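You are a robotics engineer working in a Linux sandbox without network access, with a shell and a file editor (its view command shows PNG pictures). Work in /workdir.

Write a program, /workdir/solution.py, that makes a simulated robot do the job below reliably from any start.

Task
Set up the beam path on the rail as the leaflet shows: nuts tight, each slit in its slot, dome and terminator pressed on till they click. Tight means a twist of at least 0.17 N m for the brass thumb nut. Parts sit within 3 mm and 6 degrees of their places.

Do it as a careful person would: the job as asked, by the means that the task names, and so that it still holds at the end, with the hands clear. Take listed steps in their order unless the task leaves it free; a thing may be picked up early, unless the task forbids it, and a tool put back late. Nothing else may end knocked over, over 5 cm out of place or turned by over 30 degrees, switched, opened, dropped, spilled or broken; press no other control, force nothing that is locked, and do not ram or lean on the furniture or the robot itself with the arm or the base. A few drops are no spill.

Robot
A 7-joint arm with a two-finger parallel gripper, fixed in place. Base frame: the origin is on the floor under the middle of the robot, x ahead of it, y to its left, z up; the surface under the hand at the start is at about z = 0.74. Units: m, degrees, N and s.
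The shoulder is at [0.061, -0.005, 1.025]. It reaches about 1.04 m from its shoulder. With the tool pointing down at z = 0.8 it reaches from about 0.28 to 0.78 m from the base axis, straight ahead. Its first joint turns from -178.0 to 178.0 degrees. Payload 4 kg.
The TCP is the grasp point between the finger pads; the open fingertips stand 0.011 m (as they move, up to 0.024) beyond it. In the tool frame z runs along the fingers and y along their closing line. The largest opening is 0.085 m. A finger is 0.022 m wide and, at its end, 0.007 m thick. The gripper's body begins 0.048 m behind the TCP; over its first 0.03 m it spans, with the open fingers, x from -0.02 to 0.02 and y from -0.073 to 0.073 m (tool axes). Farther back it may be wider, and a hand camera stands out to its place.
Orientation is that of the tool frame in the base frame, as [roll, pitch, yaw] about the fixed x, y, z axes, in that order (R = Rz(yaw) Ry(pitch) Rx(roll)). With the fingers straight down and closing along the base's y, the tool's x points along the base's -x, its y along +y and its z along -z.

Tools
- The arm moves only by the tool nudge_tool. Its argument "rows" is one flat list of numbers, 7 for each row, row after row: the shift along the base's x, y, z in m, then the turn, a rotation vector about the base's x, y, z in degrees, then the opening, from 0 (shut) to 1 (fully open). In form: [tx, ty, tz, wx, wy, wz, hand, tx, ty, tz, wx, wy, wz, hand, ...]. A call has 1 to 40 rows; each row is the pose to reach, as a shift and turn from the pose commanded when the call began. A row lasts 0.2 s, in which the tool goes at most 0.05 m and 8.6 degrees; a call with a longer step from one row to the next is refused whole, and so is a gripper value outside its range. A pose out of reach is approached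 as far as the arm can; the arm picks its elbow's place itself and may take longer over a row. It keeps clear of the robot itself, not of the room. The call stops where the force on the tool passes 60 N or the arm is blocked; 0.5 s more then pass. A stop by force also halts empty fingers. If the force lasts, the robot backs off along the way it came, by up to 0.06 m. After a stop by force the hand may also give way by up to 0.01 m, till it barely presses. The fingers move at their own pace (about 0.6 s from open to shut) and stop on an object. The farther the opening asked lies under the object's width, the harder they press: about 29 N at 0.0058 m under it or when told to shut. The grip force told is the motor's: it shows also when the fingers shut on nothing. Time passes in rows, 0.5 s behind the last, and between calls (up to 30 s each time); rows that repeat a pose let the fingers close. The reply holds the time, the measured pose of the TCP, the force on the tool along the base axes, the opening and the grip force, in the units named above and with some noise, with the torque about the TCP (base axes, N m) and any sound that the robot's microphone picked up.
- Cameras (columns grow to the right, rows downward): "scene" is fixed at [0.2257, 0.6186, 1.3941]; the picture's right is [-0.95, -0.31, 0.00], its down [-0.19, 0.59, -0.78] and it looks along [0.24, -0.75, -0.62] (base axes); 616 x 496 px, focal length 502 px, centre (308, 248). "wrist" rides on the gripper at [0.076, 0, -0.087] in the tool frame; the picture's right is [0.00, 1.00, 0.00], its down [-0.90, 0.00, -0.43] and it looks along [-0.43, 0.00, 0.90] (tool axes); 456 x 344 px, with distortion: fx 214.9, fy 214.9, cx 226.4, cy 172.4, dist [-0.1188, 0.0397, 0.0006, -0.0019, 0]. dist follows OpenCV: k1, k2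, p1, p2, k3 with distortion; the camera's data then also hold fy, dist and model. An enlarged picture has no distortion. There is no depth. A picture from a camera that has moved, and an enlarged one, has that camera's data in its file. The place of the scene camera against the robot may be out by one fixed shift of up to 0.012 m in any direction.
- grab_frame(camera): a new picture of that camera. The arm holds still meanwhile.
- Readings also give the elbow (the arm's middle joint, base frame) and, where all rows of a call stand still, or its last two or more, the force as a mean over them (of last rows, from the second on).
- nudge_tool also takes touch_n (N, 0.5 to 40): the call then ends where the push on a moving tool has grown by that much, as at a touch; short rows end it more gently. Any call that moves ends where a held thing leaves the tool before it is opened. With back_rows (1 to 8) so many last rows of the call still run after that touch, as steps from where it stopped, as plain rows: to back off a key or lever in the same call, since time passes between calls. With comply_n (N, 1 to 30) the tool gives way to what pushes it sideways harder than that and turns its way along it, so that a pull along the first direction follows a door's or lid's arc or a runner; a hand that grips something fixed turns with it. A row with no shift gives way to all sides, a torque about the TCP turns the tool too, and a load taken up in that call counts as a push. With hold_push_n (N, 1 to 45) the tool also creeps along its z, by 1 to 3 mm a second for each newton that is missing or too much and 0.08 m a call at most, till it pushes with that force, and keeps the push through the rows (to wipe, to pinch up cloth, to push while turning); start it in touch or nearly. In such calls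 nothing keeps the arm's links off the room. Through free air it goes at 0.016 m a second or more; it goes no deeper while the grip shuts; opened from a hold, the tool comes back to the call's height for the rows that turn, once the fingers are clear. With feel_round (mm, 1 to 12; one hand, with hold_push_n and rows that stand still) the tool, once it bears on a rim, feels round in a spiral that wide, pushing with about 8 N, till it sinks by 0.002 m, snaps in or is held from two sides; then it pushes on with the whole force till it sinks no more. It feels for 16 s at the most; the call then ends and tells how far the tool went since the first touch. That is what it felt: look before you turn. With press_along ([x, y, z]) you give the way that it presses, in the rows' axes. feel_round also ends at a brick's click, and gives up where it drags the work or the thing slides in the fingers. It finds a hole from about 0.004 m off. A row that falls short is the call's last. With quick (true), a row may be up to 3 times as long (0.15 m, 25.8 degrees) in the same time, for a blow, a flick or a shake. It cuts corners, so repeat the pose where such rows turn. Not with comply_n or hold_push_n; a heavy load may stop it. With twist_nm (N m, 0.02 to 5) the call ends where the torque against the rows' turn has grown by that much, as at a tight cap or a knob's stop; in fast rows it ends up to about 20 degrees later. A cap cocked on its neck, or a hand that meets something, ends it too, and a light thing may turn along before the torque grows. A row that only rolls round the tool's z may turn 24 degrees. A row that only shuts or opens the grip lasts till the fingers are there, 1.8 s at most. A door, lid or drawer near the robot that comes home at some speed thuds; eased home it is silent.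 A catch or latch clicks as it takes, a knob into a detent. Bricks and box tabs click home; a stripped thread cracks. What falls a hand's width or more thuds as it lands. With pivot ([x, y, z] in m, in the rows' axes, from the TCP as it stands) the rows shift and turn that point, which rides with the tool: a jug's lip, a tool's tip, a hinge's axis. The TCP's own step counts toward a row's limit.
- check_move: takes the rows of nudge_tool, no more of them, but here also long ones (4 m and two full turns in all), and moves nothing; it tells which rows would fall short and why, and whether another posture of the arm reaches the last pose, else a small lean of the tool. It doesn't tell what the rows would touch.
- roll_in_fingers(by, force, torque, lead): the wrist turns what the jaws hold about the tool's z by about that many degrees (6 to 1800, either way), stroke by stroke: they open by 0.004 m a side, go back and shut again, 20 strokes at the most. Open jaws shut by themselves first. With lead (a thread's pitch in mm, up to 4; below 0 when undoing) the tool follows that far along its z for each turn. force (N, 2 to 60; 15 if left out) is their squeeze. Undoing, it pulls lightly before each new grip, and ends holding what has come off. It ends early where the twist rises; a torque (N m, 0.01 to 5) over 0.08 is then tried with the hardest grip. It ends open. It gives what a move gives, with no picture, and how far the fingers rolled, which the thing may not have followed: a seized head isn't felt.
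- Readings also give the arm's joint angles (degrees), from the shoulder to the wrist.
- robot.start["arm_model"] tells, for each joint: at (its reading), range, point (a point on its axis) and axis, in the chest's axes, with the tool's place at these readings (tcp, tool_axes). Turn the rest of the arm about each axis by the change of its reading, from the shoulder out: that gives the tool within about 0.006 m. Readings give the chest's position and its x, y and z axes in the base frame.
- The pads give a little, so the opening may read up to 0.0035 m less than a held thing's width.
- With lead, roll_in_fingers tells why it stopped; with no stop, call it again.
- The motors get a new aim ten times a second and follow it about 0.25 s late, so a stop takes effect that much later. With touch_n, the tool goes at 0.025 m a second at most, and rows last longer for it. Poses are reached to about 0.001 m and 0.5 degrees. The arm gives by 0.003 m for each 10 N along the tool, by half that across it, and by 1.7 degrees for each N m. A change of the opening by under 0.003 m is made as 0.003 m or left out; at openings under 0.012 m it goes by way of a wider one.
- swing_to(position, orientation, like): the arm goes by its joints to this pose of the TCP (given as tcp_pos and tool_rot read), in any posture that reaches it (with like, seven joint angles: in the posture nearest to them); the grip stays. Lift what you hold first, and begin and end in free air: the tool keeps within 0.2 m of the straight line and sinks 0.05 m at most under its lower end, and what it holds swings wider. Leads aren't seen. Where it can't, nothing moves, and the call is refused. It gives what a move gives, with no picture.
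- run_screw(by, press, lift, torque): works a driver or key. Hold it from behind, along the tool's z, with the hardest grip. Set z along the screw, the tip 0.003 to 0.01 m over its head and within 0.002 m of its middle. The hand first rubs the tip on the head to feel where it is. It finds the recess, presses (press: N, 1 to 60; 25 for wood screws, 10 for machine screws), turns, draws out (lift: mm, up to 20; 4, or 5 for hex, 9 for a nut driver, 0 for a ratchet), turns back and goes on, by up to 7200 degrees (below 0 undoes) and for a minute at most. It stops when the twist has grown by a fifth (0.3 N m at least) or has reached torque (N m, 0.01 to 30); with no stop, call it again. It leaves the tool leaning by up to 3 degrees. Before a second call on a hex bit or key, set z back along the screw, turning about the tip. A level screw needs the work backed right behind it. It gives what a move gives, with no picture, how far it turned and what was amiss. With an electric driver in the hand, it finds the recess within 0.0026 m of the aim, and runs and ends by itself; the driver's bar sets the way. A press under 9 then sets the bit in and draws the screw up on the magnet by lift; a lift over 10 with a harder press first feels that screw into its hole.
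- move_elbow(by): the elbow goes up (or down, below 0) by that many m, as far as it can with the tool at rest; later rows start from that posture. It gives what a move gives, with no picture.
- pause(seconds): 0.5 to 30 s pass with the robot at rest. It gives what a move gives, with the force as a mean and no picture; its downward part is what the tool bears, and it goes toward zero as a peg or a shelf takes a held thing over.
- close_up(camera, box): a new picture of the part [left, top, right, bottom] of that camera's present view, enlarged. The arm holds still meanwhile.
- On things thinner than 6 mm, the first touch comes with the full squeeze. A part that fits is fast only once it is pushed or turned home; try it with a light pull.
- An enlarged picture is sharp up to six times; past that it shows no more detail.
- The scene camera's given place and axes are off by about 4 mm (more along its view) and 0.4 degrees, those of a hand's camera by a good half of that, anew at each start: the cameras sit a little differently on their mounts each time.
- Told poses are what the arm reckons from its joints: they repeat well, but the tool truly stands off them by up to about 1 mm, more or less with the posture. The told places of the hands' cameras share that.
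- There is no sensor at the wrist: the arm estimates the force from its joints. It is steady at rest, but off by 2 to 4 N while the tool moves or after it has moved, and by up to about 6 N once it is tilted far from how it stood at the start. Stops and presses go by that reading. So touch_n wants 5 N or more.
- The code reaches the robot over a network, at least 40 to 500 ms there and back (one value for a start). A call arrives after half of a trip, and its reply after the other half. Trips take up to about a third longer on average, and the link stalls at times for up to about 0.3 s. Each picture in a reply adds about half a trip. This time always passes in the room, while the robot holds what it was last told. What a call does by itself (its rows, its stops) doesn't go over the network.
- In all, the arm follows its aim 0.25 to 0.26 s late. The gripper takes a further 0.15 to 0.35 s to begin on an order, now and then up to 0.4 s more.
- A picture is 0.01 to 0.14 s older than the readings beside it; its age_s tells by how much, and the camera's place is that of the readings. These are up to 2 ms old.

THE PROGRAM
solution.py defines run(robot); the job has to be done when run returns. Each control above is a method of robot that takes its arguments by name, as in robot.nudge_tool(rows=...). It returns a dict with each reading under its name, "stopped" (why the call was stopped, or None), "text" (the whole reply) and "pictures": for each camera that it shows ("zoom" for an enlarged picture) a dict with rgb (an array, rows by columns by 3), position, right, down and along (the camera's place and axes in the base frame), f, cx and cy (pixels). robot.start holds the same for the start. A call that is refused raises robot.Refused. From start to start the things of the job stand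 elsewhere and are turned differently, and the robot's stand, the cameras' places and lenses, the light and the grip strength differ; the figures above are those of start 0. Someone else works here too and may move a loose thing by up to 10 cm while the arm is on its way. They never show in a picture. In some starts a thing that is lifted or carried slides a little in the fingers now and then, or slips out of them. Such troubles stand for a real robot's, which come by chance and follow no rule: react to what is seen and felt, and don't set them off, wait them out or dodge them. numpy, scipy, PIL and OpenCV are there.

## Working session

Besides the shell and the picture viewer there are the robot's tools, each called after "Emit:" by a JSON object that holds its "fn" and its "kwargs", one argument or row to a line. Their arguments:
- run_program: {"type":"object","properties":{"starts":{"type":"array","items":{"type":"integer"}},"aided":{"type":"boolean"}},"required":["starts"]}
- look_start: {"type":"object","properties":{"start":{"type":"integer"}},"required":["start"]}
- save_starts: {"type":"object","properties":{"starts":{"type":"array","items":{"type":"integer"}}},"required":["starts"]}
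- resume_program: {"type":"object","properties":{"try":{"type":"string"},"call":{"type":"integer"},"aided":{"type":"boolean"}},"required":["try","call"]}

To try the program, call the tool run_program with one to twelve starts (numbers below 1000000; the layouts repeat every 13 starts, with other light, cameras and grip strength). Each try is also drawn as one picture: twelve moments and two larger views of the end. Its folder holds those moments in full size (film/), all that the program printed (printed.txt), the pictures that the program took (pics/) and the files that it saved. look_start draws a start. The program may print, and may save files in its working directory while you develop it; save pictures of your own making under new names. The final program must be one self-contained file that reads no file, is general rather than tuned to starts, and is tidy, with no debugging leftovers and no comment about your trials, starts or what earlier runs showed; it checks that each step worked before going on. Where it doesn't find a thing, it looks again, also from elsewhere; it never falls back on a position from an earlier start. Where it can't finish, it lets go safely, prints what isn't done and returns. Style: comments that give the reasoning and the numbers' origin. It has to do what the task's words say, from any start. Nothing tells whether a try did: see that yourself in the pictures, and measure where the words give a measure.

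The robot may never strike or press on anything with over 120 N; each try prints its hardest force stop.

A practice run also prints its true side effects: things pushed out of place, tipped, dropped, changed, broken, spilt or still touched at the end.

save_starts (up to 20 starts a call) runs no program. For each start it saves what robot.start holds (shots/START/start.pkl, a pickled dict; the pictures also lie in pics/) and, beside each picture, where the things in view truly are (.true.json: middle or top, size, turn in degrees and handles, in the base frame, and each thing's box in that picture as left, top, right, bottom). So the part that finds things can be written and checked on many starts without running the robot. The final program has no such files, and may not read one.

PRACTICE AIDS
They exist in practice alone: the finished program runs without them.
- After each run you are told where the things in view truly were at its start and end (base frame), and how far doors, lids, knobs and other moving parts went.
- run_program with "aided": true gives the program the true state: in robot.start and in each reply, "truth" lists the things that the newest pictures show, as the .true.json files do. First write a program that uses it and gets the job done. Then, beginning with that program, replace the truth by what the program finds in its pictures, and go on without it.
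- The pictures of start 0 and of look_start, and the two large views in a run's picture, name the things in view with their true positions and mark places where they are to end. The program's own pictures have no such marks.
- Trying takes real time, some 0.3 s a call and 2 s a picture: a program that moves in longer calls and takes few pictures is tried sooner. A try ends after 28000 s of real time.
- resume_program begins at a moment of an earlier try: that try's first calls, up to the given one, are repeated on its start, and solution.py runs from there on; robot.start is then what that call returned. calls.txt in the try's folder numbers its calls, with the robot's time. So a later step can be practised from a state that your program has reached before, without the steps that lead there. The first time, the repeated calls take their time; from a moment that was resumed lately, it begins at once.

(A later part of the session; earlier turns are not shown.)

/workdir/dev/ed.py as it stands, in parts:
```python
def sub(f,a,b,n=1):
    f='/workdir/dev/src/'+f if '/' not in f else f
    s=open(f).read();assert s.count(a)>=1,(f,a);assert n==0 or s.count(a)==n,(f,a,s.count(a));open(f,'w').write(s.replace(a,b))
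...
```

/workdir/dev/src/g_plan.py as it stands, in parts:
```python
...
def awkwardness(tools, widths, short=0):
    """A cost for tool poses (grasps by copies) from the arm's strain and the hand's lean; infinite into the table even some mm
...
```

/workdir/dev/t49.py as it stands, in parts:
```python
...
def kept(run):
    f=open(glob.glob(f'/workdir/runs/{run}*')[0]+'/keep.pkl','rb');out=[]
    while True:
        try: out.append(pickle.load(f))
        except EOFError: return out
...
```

```bash
cd /workdir && wc -l dev/src/*.py && free -m && cat dev/src/g_plan.py
```

```text
   331 dev/src/a_geom.py
   141 dev/src/b_models.py
   359 dev/src/c_view.py
   404 dev/src/d_find.py
   315 dev/src/e_arm.py
   359 dev/src/f_world.py
   227 dev/src/g_plan.py
   499 dev/src/h_job.py
  2635 total
               total        used        free      shared  buff/cache   available
Mem:            3984         346        3536          13         343        3638
Swap:              0           0           0

# ------------------------------------------------------------------ planning grasps

def pinches(kind):
    """Where the pads can hold a part: the axis they close along, from where to where, a cost for a poor place,
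    and the flat faces there as (from, to) along each of the two other axes, all in mm.
    The poor places only serve to get a part out of a corner."""
    if kind in WINDOWS:
        plate, cap = (8, 8) if kind == "orange" else (2, 4.5)
        ends = [(2, 0, 46, 2, [(-plate, plate, -14, 14)])] * (kind == "orange")     # a pad rides over the end of a thin plate
        return [(1, -15, 15, 0, [(1 - cap, cap - 1, 33, 45), (0.5 - plate, plate - 0.5, 1, 32)]),
                (0, -cap, cap, 0, [(-14, 14, 1 if kind == "orange" else 33, 45)])] + ends
    foot = (0, -13, 13, 6, [(-69, -35, 1, 7)])
    holder = [(1, -22, 22, 0, [(-14, 14, 20, 48)]), (1, -22, 22, 2, [(-46, 46, 20, 48)]), (2, 0, 48, 4, [(-12, 12, -21, 21)]), foot]
    return {"silver": holder, "teal": holder,
            "stage": [(0, -23.7, 23.7, 0, [(-2, 2, 19.5, 29)]), (1, -23.7, 23.7, 3, [(-2, 2, 19.5, 29)]),
                      (0, -8.8, 8.8, 4, [(40, 56, 10, 27)]), foot],
            "detector": [(1, -23, 23, 0, [(-14, 14, 30, 59)]), (0, -20.5, 25.8, 2, [(-14, 14, 30, 57)]), foot],
            "screen": [(0, -5, 5, 0, [(-4, 4, 26, 49)]), (2, 0, 50, 3, [(-4, 4, -4, 4)]), (0, -1.4, 1.4, 4, [(-55, -20, 34, 48)]),
                       (0, -1.4, 1.4, 4, [(-61, -50, 34, 48)]), (0, -5, 5, 4, [(-4, 4, 1, 14)]), (1, -5, 5, 2, [(-4, 4, 18, 33)])],
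            "nut": [(1, -12.4, 12.4, 0, [(-1, 1, 5.5, 15)]), (2, 0, 15, 2, [(-6, 6, -6, 6)])],
            "powder": [(1, -17.5, 17.5, 0, [(-1.5, 1.5, 0.5, 13.5)])],       # never by its face, which holds the powder
            "dome": [(1, -12.4, 12.4, 0, [(-1, 1, 0.5, 15.5)]), (2, 0, 24.4, 3, [(-3, 3, -3, 3)])],
            "terminator": [(1, -7.6, 7.6, 0, [(-1, 1, 7.5, 24)]), (2, 0, 25.8, 2, [(-3, 3, -3, 3)]),
                           (1, -3.9, 3.9, 3, [(-1, 1, 0.5, 6.5)])]}[kind]


@functools.cache
def grasps(kind):
    """Tool poses in a part's frame that hold it, with their widths (mm) and a cost for a poor hold."""
    tools, widths, costs, shape = [], [], [], SHAPES[kind]
    for axis, low, high, poor, faces in pinches(kind):
        closing, (first, second), width = np.eye(3)[axis], np.delete(np.eye(3), axis, 0), round(high - low, 1)
        face = np.array([u * first + v * second for u0, u1, v0, v1 in faces
                         for u in np.linspace(u0, u1, round(u1 - u0) + 1) for v in np.linspace(v0, v1, round(v1 - v0) + 1)])
        hand, body = hand_shape(round(width) + 6), np.vstack([shape.points, shape.skin])
        for lean in [0] if shape.round and axis == 2 else range(-165, 181, 15):
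            z = turn(closing, lean) @ -second
            x, along = np.cross(closing, z), face @ z
            for depth, aside in itertools.product((3, 4.5, 6, 7.5, 9, 11, 14, 18), (0, -4, 4, -7, 7, -10, 10, -13, 13)):
                tip = along.min() + depth
                middle = (face[along <= (tip if lean else np.inf)] @ x).mean() + aside
                held = face[(along <= tip) & (np.abs(face @ x - middle) <= 10.5)]
                # What keeps the part from swinging between the pads is how far the held patch spreads.
                spread = np.sqrt(held.var(0).sum()) if len(held) > 6 else 0
                tool = pose(((tip - fingertip(width)) * z + middle * x + (low + high) / 2 * closing) * MM, np.c_[x, closing, z])
                if spread > 1.5 and tip < along.max() + 9 and hand.gap(apply(inverse(tool), body), MM) >= MM:
                    for side in (0, 180) if len(symmetries(kind)) == 1 or axis == 2 else (0,):
                        tools.append(tool @ flat_pose(0, 0, 0, side))
                        widths.append(width)
                        # The camera sees little of a part that is pinched across a thin side.
                        costs.append(poor + 6 / spread + 4 / max(tip - (held @ z).min(), 1) + (aside / 8) ** 2 * 0.5 + min(abs(lean) / 45, 2) * 0.5 + (width < 12))
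    return np.array(tools), np.array(widths), np.array(costs)


def awkwardness(tools, widths, short=0):
    """A cost for tool poses (grasps by copies) from the arm's strain and the hand's lean; infinite into the table even some mm
    short of them, where the arm could not draw back along the fingers and straight up, and where the wrist would nearly flip over."""
    lean = angle_between(tools[..., :3, 2], -UP)
    cost = np.where(lean < 66, (lean / 40) ** 2, np.inf)
    for width in np.unique(widths):
        rows, columns = np.nonzero(np.isfinite(cost) & (widths == width)[:, None])
        some = tools[rows, columns]
        lowest = (some[:, 2, :3] @ hand_shape(round(width)).corners.T).min(1, initial=np.inf) + some[:, 2, 3]
        ways_out = np.stack([some, backed(some, 0.06), shifted(some, 0.06 * UP)])
        joints = posture(ways_out)[0]
        steady = np.isfinite(strain(ways_out, 165)) & (np.abs(joints[..., 4]) < np.where(joints[..., 5] > 5, 90, 30))
        cost[rows, columns] += np.where(steady.all(0) & (lowest > TABLE + (0.6 - short) * MM), strain(some), np.inf)
    return cost


class Surroundings:
    """Clearance costs: fingers may all but graze what is heavy, and keep farther from what is loose."""

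    def __init__(self, bench, part, least=1.0, least_firm=0.6):
        self.firm = Room(t for t in bench.room(part).things if t not in bench.loose)
        self.loose = Room(t for t in bench.loose if t is not part)
        self.least, self.least_firm, self.failed = least, least_firm, bench.failed_grasps
        self.checked = {}                       # the same poses at a seat come up for each way that a part might be parked

    def sifted(self, tools, widths, costs):
        """The costs of tool poses (grasps by copies), made infinite where the fingertips alone have no room."""
        for width in np.unique(widths):
            rows, columns = np.nonzero(np.isfinite(costs) & (widths == width)[:, None])
            tips = [(x, side * (width / 2 + y), fingertip(width + 6)) for x in (-11, -4, 4, 11) for y in (3, 10) for side in (1, -1)]
            points = apply_each(tools[rows, columns], np.multiply(tips, MM)).reshape(-1, 3)
            for room, least in ((self.firm, self.least_firm), (self.loose, self.least)) if len(rows) else ():
                for thing in itertools.compress(room.things, np.linalg.norm(room.centres - points.mean(0), axis=1) < room.radii + 0.08):
                    blocked = (thing.shape.gaps(thing.local(points), MM) < min(least, 0.6) * MM).reshape(len(rows), -1).any(1)
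                    costs[rows[blocked], columns[blocked]] = np.inf
        return costs

    def cost(self, poses):
        """The cost of the hand's passing through some (tool pose, opening)."""
        key = tuple((tool.tobytes(), opening) for tool, opening in poses)
        if key not in self.checked:
            firm, loose = 2.0, 4.0
            for hand in itertools.starmap(hand_at, poses):
                if firm > self.least_firm and loose >= self.least:
                    firm = self.firm.gap(hand, firm * MM) / MM
                    loose = self.loose.gap(hand, loose * MM) / MM if firm > self.least_firm else loose
            self.checked[key] = 0.3 * (2 - firm) ** 2 + 0.15 * (4 - loose) ** 2 if firm > self.least_firm and loose >= self.least else np.inf
        return self.checked[key]

    def taking(self, tool, width):
        """The cost of coming in along the fingers to a grasp, and the opening to do it with."""
        shut = self.cost([(tool, width)])
        for spare, cost in ((12, 0), (6, 0.7)) if np.isfinite(shut) else ():
            cost += self.cost([(backed(tool, back), width + spare) for back in (0, 0.012, 0.03, 0.055)])
            if np.isfinite(cost):
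                again = sum(np.linalg.norm((T - tool)[:3, 3]) < 0.012 and abs(T[:3, 1] @ tool[:3, 1]) > 0.9 for T in self.failed)
                return max(cost, shut) + (0, 2, 8, np.inf)[min(again, 3)], width + spare
        return np.inf, None

    def putting(self, tool, width, shorts):
        """The cost of coming down to a pose and leaving it open, with the opening and how far short (m) to stop.
        Clearance counts more than in taking, as the part will lie in the fingers up to a millimetre off the plan."""
        for short, (spare, cost) in itertools.product(shorts, ((10, 0), (6, 0.3))):
            cost += 3 * self.cost([(shifted(tool, (short + rise) * MM * UP), width + wider)
                                   for rise, wider in ((0, 0), (0, spare), (15, spare), (40, spare))])
            if np.isfinite(cost):
                return cost + 0.2 * short, (width + spare, short * MM)
        return np.inf, None


Taking = collections.namedtuple("Taking", "cost grasp skew width opening")      # grasp: the tool in the part's frame
Putting = collections.namedtuple("Putting", "goal opening short")


def cheapest(check, poses, rough, limit=np.inf):
    """(cost, index, details) of the best pose under a limit. The rough costs are lower bounds, so the
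    slow check is only needed till no pose that is left can do better."""
    found = None
    for k in np.argsort(rough):
        if rough[k] >= limit:
            break
        cost, details = check(poses[k])
        if rough[k] + cost < limit:
            limit, found = rough[k] + cost, (rough[k] + cost, k, details)
    return found


def plan_putting(held, width, goals, around, shorts, goal_costs=0.0):
    """The cheapest of the goals for a part as it is held, or None. The part may be let go some mm
    short of its goal (shorts) where it then slides home by itself."""
    tools = goals @ inverse(held.T)
    put = cheapest(lambda tool: around.putting(tool, width, shorts), tools, awkwardness(tools[None], np.array([width]), shorts[-1])[0] + goal_costs)
    return put and Putting(goals[put[1]], *put[2])


def plan_taking(thing, goals, around, shorts, goal_costs=0.0, straight=False, skew=0):
    """The cheapest grasp that is free both where the part lies and at one of the goals, or None.
    The hand may come in skewed by some degrees; the closing pads then turn the part square."""
    (tools, widths, costs), skew = grasps(thing.name), flat_pose(0, 0, 0, skew)
    if straight:
        kept = (tools[:, 2, 2] < -0.999) & (np.abs(tools[:, :2, 3]).max(1) < 0.1 * MM)
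        tools, widths, costs = tools[kept], widths[kept], costs[kept]
    copies = symmetries(thing.name)
    picks = (thing.T @ copies)[None] @ (tools @ skew)[:, None]
    pick_costs = around.sifted(picks, widths, awkwardness(picks, widths))
    kept = np.isfinite(pick_costs).any(1)
    tools, widths, costs, picks, pick_costs = (column[kept] for column in (tools, widths, costs, picks, pick_costs))
    places = goals[None] @ tools[:, None]
    place_costs = awkwardness(places, widths, shorts[-1]) + goal_costs
    best, limit, bounds = None, np.inf, costs + pick_costs.min(1) + place_costs.min(1)
    for g in np.argsort(bounds):
        if bounds[g] >= limit:
            break
        take = cheapest(lambda tool: around.taking(tool, widths[g]), picks[g], pick_costs[g], limit - costs[g] - place_costs[g].min())
        put = take and cheapest(lambda tool: around.putting(tool, widths[g], shorts), places[g], place_costs[g], limit - costs[g] - take[0])
        if put:
            best = Taking(costs[g] + put[0] + take[0], copies[take[1]] @ tools[g] @ skew, skew, widths[g], take[2])
            limit = best.cost - 0.15        # a gain smaller than this isn't worth the search
    return best


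def plan_dragging(thing, bench):
    """Where the shut fingertips can press on a part that no grasp reaches, and the way to drag it on to bare bench; or None."""
    shape, around = thing.shape, Surroundings(bench, thing, -1.5)
    ways = np.array([turn(UP, angle) @ [length, 0, 0] for length in (0.04, 0.07, 0.1) for angle in range(0, 360, 15)])
    ends = (thing.centre + ways) * [1, 1, 0] + (TABLE + 0.005) * UP
    clear = np.min([bench.bareness(ends)] + [t.distance(ends) for t in bench.room(thing).things], 0)
    tops = apply(thing.T, shape.skin[shape.skin_normals @ thing.T[2, :3] > 0.7])
    tops = tops[::1 + len(tops) // 12]
    leans = [np.zeros(3)] + [turn(UP, angle) @ [0.3, 0, 0] for angle in range(0, 360, 90)]
    tools = np.array([backed(pose(top, leaning(lean, yaw)), fingertip(0) * MM) for top in tops for lean in leans for yaw in range(0, 360, 20)])
    rough = awkwardness(tools[None], np.zeros(1), 3)[0] + np.linalg.norm(tools[:, :2, 3] - thing.centre[:2], axis=1) / 0.01
    for k in np.argsort(0.2 * np.linalg.norm(ways, axis=1) - np.minimum(clear, 0.04)):
        path = np.linspace(0.1, 1, 10)[:, None] * ways[k] + 2 * MM * UP
        if clear[k] > 0.012 and clearance(shape, np.array([shifted(thing.T, step) for step in path]), around.firm.things).min() > -MM:
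            best = cheapest(lambda tool: (around.cost([(backed(tool, 0.03), 0)] + [(shifted(tool, step), 0) for step in path[::3]]), None), tools, rough)
            if best:
                return tools[best[1]], ways[k]
    return None


def level_roll(thing):
    """Turn a round part's frame about its axis till its y lies level, as the pads best close that way."""
    z = thing.T[:3, 2]
    if thing.shape.round and abs(z[2]) < 0.99:
        y = unit(np.cross(UP, z))
        thing.T = pose(thing.T[:3, 3], np.c_[np.cross(y, z), y, z])


def lying_on(thing, others):
    """The loose things that a straight lift of this one would carry along or throw over."""
    def overlap(other, rise):
        return -other.shape.gaps(other.local(apply(thing.T, thing.shape.probes) + rise * MM * UP), 0).min()

    return [o for o in others if o is not thing and np.linalg.norm(o.centre - thing.centre) < o.shape.radius + thing.shape.radius
            and o.centre[2] > thing.centre[2] and max(overlap(o, rise) for rise in (3, 6, 10, 15, 20)) > overlap(o, 0) + 1.8 * MM]


def parked(thing, spot):
    """A part in each of the ways that it can rest on a spot, with the angle that would tip it. Last, with no such angle,
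    come the way that it lies now and tilts from that which make it fall over."""
    corners, middle, lying = thing.shape.corners, mass_centre(thing.shape), thing.T[:3, :3]
    level, tilts, angles = unit(lying[:, np.abs(lying[2]).argmin()] * [1, 1, 0]), [lying], np.arange(10, 180, 10)
    for yaw in (0, 180) if thing.shape.round else (0, 90, 180, 270):
        turns = np.array([turn(turn(UP, yaw) @ level, angle) @ lying for angle in angles])
        past_the_top = np.argmax(np.diff(((middle - corners) @ turns[:, 2].T).max(0)) < 0) + 1
        tilts += list(turns[past_the_top::3][:2])
    for rest, tipping in rests(thing.name) + [(pose(-np.r_[(R @ middle)[:2], (corners @ R[2]).min()], R), 0) for R in tilts]:
        for yaw in range(0, 360, 360 if thing.shape.round and abs(rest[2, 2]) > 0.99 else 30 if tipping else 60):
            part = thing.at(flat_pose(*spot, yaw) @ rest)
            level_roll(part)
            yield part, tipping
```

```bash
cd /workdir && cat dev/src/h_job.py | head -260
```

```text
# ------------------------------------------------------------------ the job

CLICKING = ("dome", "terminator")
# A nut seats after 6.1 turns of 1 mm, and the pads then slip on it at about 0.3 N m. The torque that it is
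# tested with lies over the 0.17 N m asked for, and under what a weak grip can still pass on.
NUT_WIDTH, NUT_PITCH, NUT_DEGREES, NUT_TORQUE = 24.8, 1.0, 2250, 0.2


class Seat:
    """Where a part belongs: a place (mm) on its host, how far above that it first can touch, and how far
    short of it the part may be let go."""

    def __init__(self, kind, host, place, entry, shorts=(0,)):
        self.kind, self.host, self.T = kind, host, pose(np.multiply(place, MM))
        self.entry, self.shorts = entry * MM, shorts
        self.part, self.fast = None, False      # fast: screwed tight, or clicked home

    def __str__(self):
        return f"the {self.kind} part on the {self.host}"


def seats():
    """The leaflet's steps 2 to 7, in its order."""
    slots = [("silver", x) for x in SLOTS] + [("teal", -x) for x in SLOTS[::-1]]
    colours = "orange", "red", "yellow", "blue", "green", "white", "purple", "orange"
    return ([Seat(kind, "rail", (x, 0, 0), 16.6) for kind, x in STATIONS.items()]
            + [Seat("nut", kind, (0, STUD_Y, FOOT), 8.6) for kind in STATIONS]
            + [Seat(colour, host, (x, 0, 20.4), 27.6, (0, 3, 6, 10, 14)) for colour, (host, x) in zip(colours, slots)]
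            + [Seat("powder", "stage", (0, 0, 24.6), 4.4, (0, 1.5)), Seat("dome", "rail", (LAMP_X, 0, 70.5), 15.5),
               Seat("screen", "stage", (0, SOCKET_Y, 10), 17, (0, 2, 5, 8)), Seat("terminator", "detector", (0, 0, 64.5), 5.5)])


class Job:
    def __init__(self, robot):
        self.arm = Arm(robot)
        self.bench, self.seats = Bench(self.arm), seats()
        self.eyes, self.rail_lost = self.bench.eyes, False
        self.dead_ends = []                     # parts posed as they could not go straight to their seats, or did not stay
        self.doubted = []                       # the places where a last look before a grasp did not bear a part out

    # -- seats

    def host(self, seat):
        """The mounted carrier that a seat lies in, if any. The studs belong to the rail."""
        return next((t for t in self.bench.mounted if t.name == seat.host and seat.kind != "nut"), None)

    def seat_pose(self, seat):
        host = self.host(seat)
        return (host.T if host else self.bench.rail.T @ pose((STATIONS.get(seat.host, 0) * MM, 0, 0))) @ seat.T

    def nearest_pose(self, seat, T):
        """Of the poses in which a part may sit in a seat, the one nearest to T."""
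        goal = self.seat_pose(seat)
        if SHAPES[seat.kind].round:
            return pose(goal[:3, 3], rotation_between(T[:3, 2], goal[:3, 2]) @ T[:3, :3])
        return min(goal @ symmetries(seat.kind), key=lambda other: apart(other, T)[1])

    def sits(self, seat, part, raised=0.0):
        """Whether a part is in its seat, or up to so far above it, within what the task allows."""
        goal = self.nearest_pose(seat, part.T)
        x, y, z = apply(part.T, part.shape.centre) - apply(goal, part.shape.centre)
        log("    sits?", seat.kind, mm([x, y, z]), apart(goal, part.T)[1]) if math.hypot(x, y) < 0.01 else None  # dev
        return part.name == seat.kind and math.hypot(x, y) < 2.6 * MM and abs(z) < 2.6 * MM + raised and apart(goal, part.T)[1] < 6

    def resting_in(self, seat):
        """The loose part that lies in a seat, or on it waiting to be fastened."""
        raised = seat.entry if seat.kind == "nut" else 2 * MM if seat.kind in CLICKING else 0
        return next((t for t in self.bench.loose if t.name == seat.kind and self.sits(seat, t, raised)), None)

    # -- choosing

    def plan_for(self, seat, part, around):
        """How to take a part so that it can go into a seat at once, or None. A nut is turned by the wrist's own axis."""
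        return plan_taking(part, self.seat_pose(seat) @ symmetries(seat.kind), around, seat.shorts, straight=seat.kind == "nut")

    def parking(self, thing):
        """Poses in which a part can be set down on bare bench, and the cost of taking it on from each to its seat."""
        seat = min((s for s in self.seats if s.kind == thing.name), key=lambda s: s.part is not None)
        around, copies, goals, costs = Surroundings(self.bench, thing), symmetries(thing.name), [], []
        tried = np.reshape([t.T @ copies for t in self.dead_ends if t.name == thing.name], (-1, len(copies), 4, 4))
        for spot in itertools.islice(self.bench.free_spots(thing.centre), 2):
            for part, tipping in parked(thing, spot):
                onward = tipping and self.plan_for(seat, part, around)
                same_face = np.sum((tried[..., 2, :3] @ part.T[2, :3]).max(1) > 0.96)
                same_turn = np.sum(np.sum(tried[..., :3, :3] * part.T[:3, :3], (2, 3)).max(1) > 1 + 2 * math.cos(math.radians(40)))
                if onward:                  # a slit on its 4 mm edge may topple
                    cost = onward.cost + 6 * (tipping < 5 and not thing.shape.round) + 8 * max(same_face - 1, 0)
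                else:                       # more grasps will follow: best it lies steadily, more upright, and in a new way
                    cost = 20 + 4 * (tipping < 20) + 4 * (not tipping) + 3 * (1 - part.T[2, 2]) + 4 * same_face + 20 * same_turn
                goals += list(part.T @ copies)
                costs += [cost] * len(copies)
        return {"goals": np.array(goals), "shorts": (0, 1.5, 4), "goal_costs": np.array(costs)}

    def choose(self, seat):
        """What to take next for a seat and how, and whether it can go there at once. What has fallen on the rail comes first."""
        bench = self.bench
        for thing in bench.loose:
            level_roll(thing)
        waiting = [self.resting_in(other) for other in self.seats]
        strays, own = [t for t in bench.loose if bench.on_rail(t) and t not in waiting], [t for t in bench.loose if t.name == seat.kind]
        choice = (strays and self.choose_among(seat, strays)) or (own != strays and self.choose_among(seat, own))
        if not choice:
            bench.phantoms += bench.reconsider(own[0], SURE)
            any(self.drag(t) for t in bench.loose if t.name == seat.kind)
            raise Trouble(f"there is no way to take the {seat.kind} part")
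        return choice

    def choose_among(self, seat, parts):
        """One of some parts that can go straight to a seat; else one to be set down for a better grasp, or a neighbour in the way."""
        bench = self.bench
        free = [t for t in parts if not lying_on(t, bench.loose)]
        plans = [(t, self.plan_for(seat, t, Surroundings(bench, t))) for t in free if t.name == seat.kind]
        plans = [(thing, plan, True) for thing, plan in plans if plan]
        if plans:
            return min(plans, key=lambda choice: choice[1].cost + 3 * (choice[0].likeness < SURE))
        gaps = {t: min(t.distance(apply(part.T, part.shape.probes)).min() for part in parts) for t in bench.loose if t not in parts}
        neighbours = sorted((t for t in gaps if gaps[t] < 0.025), key=lambda t: (bool(lying_on(t, bench.loose)), gaps[t]))
        parking = functools.cache(self.parking)
        # In a corner the hand may have to come in skewed or to graze its sides, and in a heap to nudge a neighbour aside.
        for least, least_firm, skew in ((1, 0.6, 0), (1, 0.6, 12), (-1.5, 0.6, 0), (-4, 0.6, 0), (-4, 0.6, 12), (-4, 0.6, 22),
                                        (-4, -0.8, 0), (-4, -0.8, 12), (-4, -0.8, 32)):
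            for thing in free + neighbours + [t for t in parts if t not in free]:
                around = Surroundings(bench, thing, least, least_firm)
                plans = [plan_taking(thing, around=around, skew=s, **parking(thing)) for s in {skew, -skew}]
                if any(plans):
                    self.dead_ends.append(thing.at(thing.T))
                    return thing, min(filter(None, plans), key=lambda plan: plan.cost), False
        return None

    # -- taking

    def grasp(self, thing, plan):
        """Look at a part once more from just above, and close the fingers on it."""
        arm, bench, before = self.arm, self.bench, thing.T
        log("take", thing.name, "cost", plan.cost, "lean in part", round(angle_between(plan.grasp[:3, 2], -UP)), "lean", round(angle_between((thing.T @ plan.grasp)[:3, 2], -UP)), "tip", mm(backed(plan.grasp, -fingertip(plan.width) * MM)[:3, 3]), plan.width, plan.opening)  # dev
        bench.failed_grasps.append(thing.T @ plan.grasp)        # till it has proved itself
        arm.travel(backed(thing.T @ plan.grasp, 0.055), bench.room(), plan.opening)
        found_again = any(np.linalg.norm(thing.centre - place) < 2 * MM for place in self.doubted)
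        if not bench.confirm(thing, [self.eyes.close(thing.centre, 3.2 * thing.shape.radius + 0.02)]) and not found_again:
            self.doubted.append(thing.centre)
            bench.forget(thing)
            raise Trouble(f"the {thing.name} part is not as it was")
        if np.linalg.norm(thing.centre - thing.at(before).centre) > 3 * MM or apart(before, thing.T)[1] > 7:
            bench.inspect(thing)
            raise Trouble(f"the {thing.name} part has shifted")
        grasp = thing.T @ plan.grasp
        bench.forget(thing)
        arm.line(backed(grasp, 0.045))
        touched = arm.feel(grasp, step=2 * MM)
        log("  at grasp: touched", touched, mm(arm.tool[:3, 3] - grasp[:3, 3]), apart(arm.tool, grasp)[1], "joints", arm.joints, "force", arm.force)  # dev
        if touched and apart(arm.tool, grasp)[0] > 2 * MM:
            self.back_out(plan.opening, f"the fingers met something on their way to the {thing.name} part")
        held = thing.at(plan.skew @ inverse(arm.tool) @ thing.T)
        arm.fingers(0)
        log("  width", arm.opening, "of", plan.width, "force", arm.force)  # dev
        if not plan.width - 2.5 < arm.opening < plan.width + 1.5:
            bench.phantoms.append(thing)
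            self.back_out(max(plan.opening, arm.opening + 6), f"the fingers did not close properly on the {thing.name} part")
        arm.held, arm.grip = held, arm.opening
        held.likeness = self.fit_held()
        bench.failed_grasps.pop()

    def drag(self, thing):
        """Draw a part out into the open under the fingertips, which grip it better than the bench does. Tells whether there was a way."""
        arm, plan = self.arm, plan_dragging(thing, self.bench)
        log("drag", thing.name, plan and (plan[0][:3, 3], angle_between(plan[0][:3, 2], -UP), plan[1]))  # dev
        if plan:
            tool, way = plan
            arm.travel(backed(tool, 0.03), self.bench.room(), 0)
            self.bench.forget(thing)
            if arm.feel(backed(tool, -0.008), 6):
                arm.follow(leg(arm.aim, shifted(arm.aim, way), 0.004, 2, eased=False), hold_push_n=8)
                log("  dragged", arm.tool[:3, 3], arm.force, arm.stopped)  # dev
            arm.withdraw(0.05 * UP)
        return bool(plan)

    def back_out(self, opening, why):
        self.arm.held = None
        self.arm.fingers(opening)
        self.arm.withdraw(-0.055 * self.arm.aim[:3, 2])
        raise Trouble(why)

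    def take(self, thing, plan):
        self.grasp(thing, plan)
        grasp = self.arm.aim
        if self.arm.feel(shifted(grasp, 0.022 * UP), 15, 3 * MM):       # the heaviest part weighs under 5 N
            self.bench.failed_grasps.append(grasp)
            self.bench.phantoms.append(thing)
            self.arm.feel(grasp)
            self.back_out(plan.opening, f"the {thing.name} part is caught")

    def fit_held(self):
        """Measure how the part lies in the fingers; gives the share of its edges that bear this out. The pads square
        it up, but it can slide and swing between them, which shows in the edges that lie level in the picture."""
        arm, stayed, slid = self.arm, self.arm.load, self.arm.load
        view = self.eyes.close(stayed.centre, 2.2 * stayed.shape.radius + 0.02)
        pads, others = backed(arm.tool, -0.016), neighbours_of(stayed, self.bench.things())
        fit([Tether(stayed, (1, 0.8, 1), (1, 1.5, 1.5), pads)], [view], (1.0, 0.6, 0.4), others, most=300)
        refit(Tether(slid, (2, 0.7, 2), (0.8, 5, 1.2), pads), [view], others, 300)
        supports = {load: edge_support(load, [view], others, 0.4 * MM, view.T[:3, 1])[0] for load in (stayed, slid)}
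        load = slid if supports[slid] > supports[stayed] + 0.07 else stayed        # one picture leaves some play along its rays
        log("  held", load.name, "support %.2f %.2f" % tuple(supports.values()), "SLID" * (load is slid), "change in tool", mm((load.centre - arm.load.centre) @ arm.tool[:3, :3]), Rotation.from_matrix(arm.tool[:3, :3].T @ load.T[:3, :3] @ arm.held.T[:3, :3].T).as_rotvec(degrees=True).round(1))  # dev
        snap("held %s %.2f" % (load.name, supports[load]), view, [load], others); keep("held", view, arm.tool, arm.held, load, others, arm.opening)  # dev
        arm.held.T = inverse(arm.tool) @ load.T
        return supports[load]

    # -- putting

    def over(self, goal, rise):
        """The tool pose that holds the part so far above a goal."""
        return shifted(goal @ inverse(self.arm.held.T), rise * UP)

    def release(self):
        """From here on the held part counts as lying where it is."""
        part, self.arm.held = self.arm.load, None
        part.likeness = SURE
        self.bench.loose.append(part)
        return part

    def let_go(self, opening):
        part = self.release()
        self.arm.fingers(opening)
        self.arm.withdraw(0.05 * UP)
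        return part

    def park(self, doubtful=False):
        """Set the held part down on bare bench. If its pose is in doubt, work that out anew."""
        arm, bench = self.arm, self.bench
        plan = plan_putting(arm.held, arm.grip, around=Surroundings(bench, arm.load), **self.parking(arm.load))
        if plan is None:                    # as it is held it rests in no known way, so it may topple
            lowest = min(apply(body.T, body.shape.corners)[:, 2].min() for body in (arm.load, arm.hand))
            plan = Putting(shifted(arm.load.T, next(bench.free_spots(arm.load.centre)) - np.r_[arm.load.centre[:2], lowest]), arm.grip + 10, 0)
        arm.travel(self.over(plan.goal, 0.025), bench.room())
        arm.feel(self.over(plan.goal, plan.short or -2.5 * MM), 6, 1.2 * MM)
        log("  parked at", mm(arm.load.T[:3, 3] - plan.goal[:3, 3]), arm.force)  # dev
        part = self.let_go(plan.opening)
        part.T = plan.goal
        if doubtful or not bench.confirm(part, [self.eyes.close(part.centre, 3.2 * part.shape.radius + 0.02)]):
            self.dead_ends.append(part.at(part.T))
            bench.inspect(part)

    def look_at_seat(self, seat, width):
        """Measure the held part and its seat afresh; gives the pose that the part is to take."""
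        arm, bench, host = self.arm, self.bench, self.host(seat)
        if self.fit_held() < 0.55 * arm.held.likeness:
            raise Trouble(f"the {seat.kind} part has slid too far in the fingers")
        view = self.eyes.close((arm.load.T + shifted(self.seat_pose(seat), seat.entry * UP))[:3, 3] / 2, width)
        if not bench.refit_rail([view], [arm.load]):
            self.rail_lost = True
            raise Trouble("the rail is not where it was")
        if host:                            # a carrier has a millimetre of play on its stud and pin
            fit([Tether(host, (0.4, 0.4, 0.1), (0.1, 0.1, 0.4))], [view], (0.7, 0.45), bench.things() + [arm.load])
        snap("over", view, [arm.load, bench.rail] + bench.mounted)  # dev
        return self.nearest_pose(seat, arm.load.T)

    def insert(self, seat):
        """Bring the held part over its seat, line it up by pictures, and lower it till it is in.
        Gives the opening to leave it with."""
        arm, bench = self.arm, self.bench
```

```bash
cd /workdir && cat dev/src/h_job.py | tail -n +261; cat dev/ed.py; cat dev/build.py; cat dev/full.py
```

```text
        def lowered():
            """A touch higher up than the part may be let go is a touch on the seat's rim. A nut only goes on the stud's tip."""
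            touched = arm.feel(self.over(goal, plan.short or -0.007), 8, 1.2 * MM)
            if not touched and not plan.short:
                self.rail_lost = True
                raise Trouble(f"nothing was felt where the {seat.kind} part should have come to rest")
            log("  touched", touched, "off seat", mm((arm.load.T - goal)[:3, 3] @ bench.rail.T[:3, :3]), "force", arm.force, arm.heard)  # dev
            return not touched or (arm.load.T - goal)[2, 3] < (0.0105 if seat.kind == "nut" else max(plan.short + 0.004, seat.shorts[-1] * MM))

        # The hand is drawn half a millimetre too large, and that room may be used up if the part lies off the plan.
        plan = next(filter(None, (plan_putting(arm.held, arm.grip, self.seat_pose(seat) @ symmetries(seat.kind),
                                               Surroundings(bench, arm.load, 0, least), seat.shorts) for least in (0.3, -0.4))), None)
        if plan is None:
            raise Trouble(f"the {seat.kind} part can't be put in as it is held")
        # The first look is from above the tube's lamp, the highest thing on the rail, in case the rail was moved.
        high = self.over(plan.goal, max(bench.rail.T[2, 3] + 0.1 - plan.goal[2, 3], seat.entry + 0.02))
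        arm.travel(high if np.isfinite(strain(high, 165)) else self.over(plan.goal, 0.055), bench.room())
        goal = self.look_at_seat(seat, 0.22)
        for _ in range(2):
            arm.line(self.over(goal, seat.entry + 0.008))
            goal = self.look_at_seat(seat, 2.4 * arm.held.shape.radius + 0.06)
            arm.line(self.over(goal, seat.entry + 0.003))
            log("  lined up", mm((arm.load.T - goal)[:3, 3] @ bench.rail.T[:3, :3]), "joints", arm.joints, "force", arm.force)  # dev
            if lowered():
                return plan.opening
            arm.feel_round()
            log("  felt round", arm.text.split("]]")[-1].replace("\n", " ; "))  # dev
            if lowered():
                return plan.opening
            arm.withdraw((self.over(goal, seat.entry + 0.008) - arm.tool)[2, 3] * UP)
        raise Trouble(f"the {seat.kind} part does not go in")

    # -- fastening

    def screw_down(self, seat):
        """Run the held nut down its stud in strokes, tighten it and leave it. Tells whether it got tight."""
        arm, start = self.arm, self.arm.aim
        seated, room = self.over(self.nearest_pose(seat, arm.load.T), 0), self.bench.room()
        height, opening = max((start - seated)[2, 3], 0), NUT_WIDTH + 7

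        def reach(way):
            """How far the hand may roll: next to the detector its knuckles leave some 55 degrees in all."""
            for angle in range(5, 80, 5):
                tool = seated @ flat_pose(0, 0, 0, way * angle)
                if min(room.gap(hand_at(tool, w), MM) for w in (NUT_WIDTH, opening)) < MM or np.isinf(strain(tool, 160)):
                    return way * (angle - 5)
            return way * 75

        def rolled(first, last):
            """Rows of at most 24 degrees from one angle to another, both included, as deep as the nut has got."""
            tool = shifted(start, -min(turned / 360 * NUT_PITCH * MM, height) * UP)
            return [tool @ flat_pose(0, 0, 0, a) for a in np.linspace(first, last, math.ceil(abs(last - first) / 23.5) + 1)]

        def strokes(first, count):
            """Turn the nut on, open, go back and shut again."""
            forth, back = rolled(first, high), rolled(high, low)
            arm.follow((forth + back[:1] + back + back[-1:]) * count, ([0] * (len(forth) + 1) + [opening] * len(back) + [0]) * count)
            log("  turned", turned, "width", arm.opening, "force", arm.force, arm.stopped)  # dev
            if arm.stopped or abs(arm.opening - NUT_WIDTH) > 2:
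                self.bench.forget(nut)
                self.back_out(opening, "the nut did not take the thread")
            return count * max(high - first - 2, 0)         # the pads lose 2 degrees in taking up the load

        low, high = reach(-1), reach(1)
        log("  sector", low, high, "height", mm(height))  # dev
        if high - low < 20:
            raise Trouble("there is no room to turn the nut")
        nut, turned, tight = self.release(), 0, False
        to_go = min(NUT_DEGREES, height / (NUT_PITCH * MM) * 360)
        turned += strokes(0, 1)
        while not tight and turned < to_go + 900:
            turned += strokes(low, int(np.clip(math.ceil((to_go - turned) / (high - low)), 1, 2 if high - low > 70 else 4)))
            if turned >= to_go:
                # The twist reading wanders as the wrist turns, so only a stop that comes at once counts.
                reply = arm.call("roll_in_fingers", by=20, lead=NUT_PITCH, torque=NUT_TORQUE)
                log("  roll", turned, arm.text.split("]]")[-1].replace("\n", " ; "), heading((inverse(start) @ arm.tool)[:3, 0]))  # dev
                arm.aim, arm.asked = arm.tool, arm.opening
                tight = "torque" in (arm.stopped or "") and reply.get("fingers rolled", 0) < 9
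                if not tight:
                    arm.move(leg(arm.aim, rolled(low, low)[0], 0.01, 8, eased=False))
                    arm.fingers(0)
        arm.withdraw(0.05 * UP)
        return nut, tight

    def press_held(self, seat):
        """Press the held part on till it clicks, with no more than the pads can pass on (some 28 N)."""
        for newtons in (16, 24):
            if "snap" not in self.arm.heard:
                self.arm.feel(shifted(self.arm.aim, -0.02 * UP), newtons, 1 * MM)
                log("  pressed", newtons, self.arm.heard, mm((self.arm.load.T - self.seat_pose(seat))[:3, 3]))  # dev
        return "snap" in self.arm.heard

    def press_on_top(self, part):
        """Press a part home with the shut fingertips, as hard as the stiffest push fits need (45 N)."""
        arm, room = self.arm, self.bench.room(part)
        top = part.centre + (part.shape.high - part.shape.centre)[2] * UP
        tools = np.array([pose(top + fingertip(0) * MM * UP, leaning((0, 0, 0), yaw)) for yaw in range(0, 360, 15)])
        best = cheapest(lambda tool: (0 if room.gap(hand_at(tool, 0), 0.005) >= 0.005 else np.inf, None), tools, strain(tools))
        if best is None:
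            raise Trouble(f"the top of the {part.name} part is out of reach")
        arm.travel(backed(tools[best[1]], 0.03), self.bench.room(), 0)
        if not arm.feel(backed(tools[best[1]], -0.008), 6):
            arm.withdraw(0.05 * UP)
            self.bench.forget(part)
            raise Trouble(f"the {part.name} part was not felt")
        for newtons in (30, 45):
            if "snap" not in arm.heard:
                arm.follow([arm.aim] * 12, hold_push_n=newtons)
                log("  pressed on top", newtons, arm.force, arm.heard, arm.stopped)  # dev
        arm.withdraw(0.06 * UP)

    # -- the steps

    def check(self, seat, part):
        """Look whether a part that was let go sits in its seat; if one picture leaves a doubt, from all sides."""
        bench = self.bench
        part.T = self.nearest_pose(seat, part.T)
        view = self.eyes.close(part.centre, 2.4 * part.shape.radius + 0.06)
        bench.refit_rail([view])
        part.T = goal = self.nearest_pose(seat, part.T)
        if not (bench.confirm(part, [view], (0.7, 0.7, 1.5)) and self.sits(seat, part, -0.6 * MM)):
            part.T = goal
            bench.inspect(part, anew=False)

    def adopt(self, seat):
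        """Count the part that sits in a seat as mounted, if it is as fast as it has to be."""
        part = self.resting_in(seat)
        if part and self.sits(seat, part) and (seat.fast or seat.kind not in ("nut",) + CLICKING):
            self.bench.loose.remove(part)
            self.bench.mounted.append(part)
            seat.part = part

    def work_on(self, seat):
        """One go at a seat: it gets the part in, or fastens it, or moves something aside, or finds the part."""
        arm, bench = self.arm, self.bench
        if arm.held:
            self.park(doubtful=True)
        if self.rail_lost:
            bench.find_rail()
            self.rail_lost = False
        if all(t.name != seat.kind for t in bench.loose) and not bench.hunt(seat.kind):
            raise Stuck(f"the {seat.kind} part is nowhere to be seen")
        bench.catch_up()
        self.adopt(seat)
        if seat.part or all(t.name != seat.kind for t in bench.loose):
            return
        part, arm.heard = self.resting_in(seat), ""
        if part is None:
            thing, plan, direct = self.choose(seat)
            self.take(thing, plan)
            if not direct:
                return self.park()
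            opening, seat.fast = self.insert(seat), False
            if seat.kind in CLICKING:
                seat.fast = self.press_held(seat)
            if seat.kind != "nut":
                part = self.let_go(opening)
        elif seat.kind == "nut":
            plan = self.plan_for(seat, part, Surroundings(bench, part))
            if plan is None:
                raise Trouble("the nut on its stud can't be reached")
            self.grasp(part, plan)
        else:
            self.press_on_top(part)
            seat.fast = True
        if seat.kind == "nut":
            part, seat.fast = self.screw_down(seat)
        self.check(seat, part)

    def fill(self, seat):
        self.dead_ends.clear()
        for _ in range(20):
            self.adopt(seat)
            if seat.part:
                return
            save_state(self, seat.kind) if not self.arm.held else None  # dev
            try:
                self.work_on(seat)
            except Trouble as trouble:
                print(f"Trying again: {trouble}.")
                log("TROUBLE", trouble)  # dev
                if isinstance(trouble, Slipped):
                    self.bench.forget(trouble.load)
        self.adopt(seat)
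        if seat.part is None:
            raise Stuck(f"{seat} could not be mounted")

    def review(self):
        """Look the whole rail over. What later work has put out of its seat counts as loose again."""
        bench = self.bench
        views = bench.scan(bench.rail.centre, 0.2, [apply(bench.rail.T, (x, -0.015, 0.04)) for x in (-0.14, -0.03, 0.08, 0.17)])
        bench.refit_rail(views)
        for seat in self.seats[len(STATIONS):]:         # the carriers are held by their nuts
            part = seat.part
            if not (bench.confirm(part, closest_views(views, part.centre, part.shape.radius)) and self.sits(seat, part)):
                log("REVIEW doubts", seat)  # dev
                bench.mounted.remove(part)
                bench.loose.append(part)
                seat.part = None
                bench.inspect(part, anew=False)
                self.adopt(seat)

    def do(self):
        for tries_left in (2, 1, 0):
            try:
                self.bench.survey()
                break
            except Trouble as trouble:
                if not tries_left:
                    raise Stuck(trouble) from None
        for _ in range(3):
            for seat in self.seats:
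                self.fill(seat)
            self.review()
            if all(seat.part for seat in self.seats):
                return

    def stand_clear(self):
        """Put down whatever is held, and lift the open hand away."""
        arm = self.arm
        if arm.held:
            self.park()
        arm.withdraw(max(TABLE + 0.22 - arm.tool[2, 3], 0.01) * UP)
        arm.fingers(WIDE_OPEN)


def run(robot):
    job = Job(robot)
    for stage in (job.do, job.stand_clear):
        try:
            stage()
        except (Trouble, Stuck) as reason:
            print(f"Stopped: {reason}.")
    for seat in job.seats:
        if seat.part is None:
            print(f"Not done: {seat}.")
    if all(seat.part for seat in job.seats):
        print("The beam path is set up.")
def sub(f,a,b,n=1):
    f='/workdir/dev/src/'+f if '/' not in f else f
    s=open(f).read();assert s.count(a)>=1,(f,a);assert n==0 or s.count(a)==n,(f,a,s.count(a));open(f,'w').write(s.replace(a,b))
def between(f,a,b,new):
    """replace from the start of a up to (not including) b"""
    f='/workdir/dev/src/'+f if '/' not in f else f
    s=open(f).read();i=s.index(a);j=s.index(b,i+1) if b else len(s);open(f,'w').write(s[:i]+new+s[j:])
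# usage: build.py final | build.py dev [extra.py ...]   -> /workdir/solution.py
import sys,glob,re
src=[open(f).read().strip('\n') for f in sorted(glob.glob('/workdir/dev/src/*.py'))]
s='\n\n\n'.join(src)+'\n'
if sys.argv[1]=='final':
    s=''.join(l for l in s.splitlines(True) if not l.rstrip().endswith('# dev'))
else:
    s+='\n\n'+open('/workdir/dev/dev.py').read()+''.join('\n'+open(f).read() for f in sys.argv[2:])
compile(s,'solution.py','exec');open('/workdir/solution.py','w').write(s);print(len(s.splitlines()),'lines')
_run = run
def run(robot):
    import resource
    try: _run(Recorder(robot))
    except Exception:
        import traceback; log('CRASH', traceback.format_exc()); raise
    log('END', resource.getrusage(resource.RUSAGE_SELF).ru_maxrss // 1024, 'MB', round(_time.process_time()), 's cpu')
```

```bash
cd /workdir && cp -r dev/src dev/src_v9 && python3 - <<'E'
exec(open('dev/ed.py').read())
sub('g_plan.py','''    places = goals[None] @ tools[:, None]
    place_costs = awkwardness(places, widths, shorts[-1]) + goal_costs
''','''    if not kept.any():
        return None
    batches = np.array_split(np.arange(len(tools)), 1 + len(tools) // 32)       # all at once would take a gigabyte
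    place_costs = np.vstack([awkwardness(goals[None] @ tools[batch, None], widths[batch], shorts[-1]) for batch in batches]) + goal_costs
''')
sub('g_plan.py','widths[g], shorts), places[g], place_costs[g]','widths[g], shorts), goals @ tools[g], place_costs[g]')
E
cat dev/t73.py; cat dev/t68.py; ls runs 2>/dev/null | tail; ls
```

```text
__name__='x';exec(open('/workdir/dev/t49.py').read())
import resource
job=job_at(sys.argv[1],int(sys.argv[2]));seat=next(s for s in job.seats if s.part is None) if len(sys.argv)<4 else next(s for s in job.seats if s.kind==sys.argv[3]);t0=time.time()
job.bench.reconsider=lambda *a:[]
thing,plan,direct=job.choose(seat);print(seat,thing.name,thing.centre,thing.T[2,:3],plan.cost,direct,plan.width,'%.0fs'%(time.time()-t0),resource.getrusage(resource.RUSAGE_SELF).ru_maxrss//1024,'MB')
# every rest of every kind, on the bench: how many parks till it can go to its seat?
__name__='x';exec(open('/workdir/dev/t49.py').read())
import resource
run,kinds=sys.argv[1],sys.argv[2].split(',')
states=sorted(int(f[-7:-4]) for f in glob.glob(f'/workdir/runs/{run}*/state*.pkl'))
rng=np.random.default_rng(0)
def fall(t):
    m=mass_centre(t.shape);R=t.T[:3,:3];h=lambda R:((m-t.shape.corners)@R[2]).max()
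    for step in [3]*80+[1]*10+[.3]*10:
        R=min([R]+[turn(turn(UP,a)@[1,0,0],step)@R for a in range(0,360,15)],key=h)
    if t.name=='stage' and R[2,1]<-.9: R=turn(UP,rng.uniform(0,360))@rests('stage')[-1][0][:3,:3]
    return pose(np.r_[t.centre[:2],TABLE+h(R)]-R@m,R)
for kind in kinds:
    for st in states:
        job=job_at(run,st);seat=next(s for s in job.seats if s.part is None)
        if seat.kind==kind: break
    else: print('no state',kind);continue
    b=job.bench;b.reconsider=lambda *a:[];job.drag=lambda t:0;b.loose=[t for t in b.loose if t.name!=kind];keep_=list(b.loose);out=[]
    for rest,tip in rests(kind)[int(os.environ.get('FROM',0)):]:
      for rep in range(int(os.environ.get('REP',2))):
        spots=list(itertools.islice(b.free_spots(b.rail.centre),4));t=Thing(kind,SHAPES[kind],flat_pose(*spots[rng.integers(4)],rng.uniform(0,360))@rest);t.likeness=.6
        b.loose=keep_+[t];trace=[];job.dead_ends=[];t0=time.time()
        for n in range(12):
            try: thing,plan,direct=job.choose(seat)
            except Trouble as e: trace.append('NONE');break
            trace.append('%.0f'%plan.cost)
            if direct: break
            held=thing.at(inverse(plan.grasp)@plan.skew) ; b.loose.remove(thing)
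            p=plan_putting(held,plan.width,around=Surroundings(b,thing),**job.parking(thing));thing.T=p.goal;T=fall(thing)
            if apart(T,thing.T)[1]>8: trace.append('fell%d'%apart(T,thing.T)[1]);job.dead_ends.append(thing.at(thing.T))
            thing.T=T;b.loose.append(thing)
        else: trace.append('LOOP')
        out.append(' '.join(trace))
      print(kind,rest[2,:3].round(2),round(tip),out,'%.0fs'%(time.time()-t0),resource.getrusage(resource.RUSAGE_SELF).ru_maxrss//1024,'MB',flush=True);out=[]
022_start9
023_start10
023_start11
023_start8
023_start9
024_start11
024_start12
024_start8
024_start9
025_start10
dev
lib.py
pics
runs
shots
solution.py
start0
```

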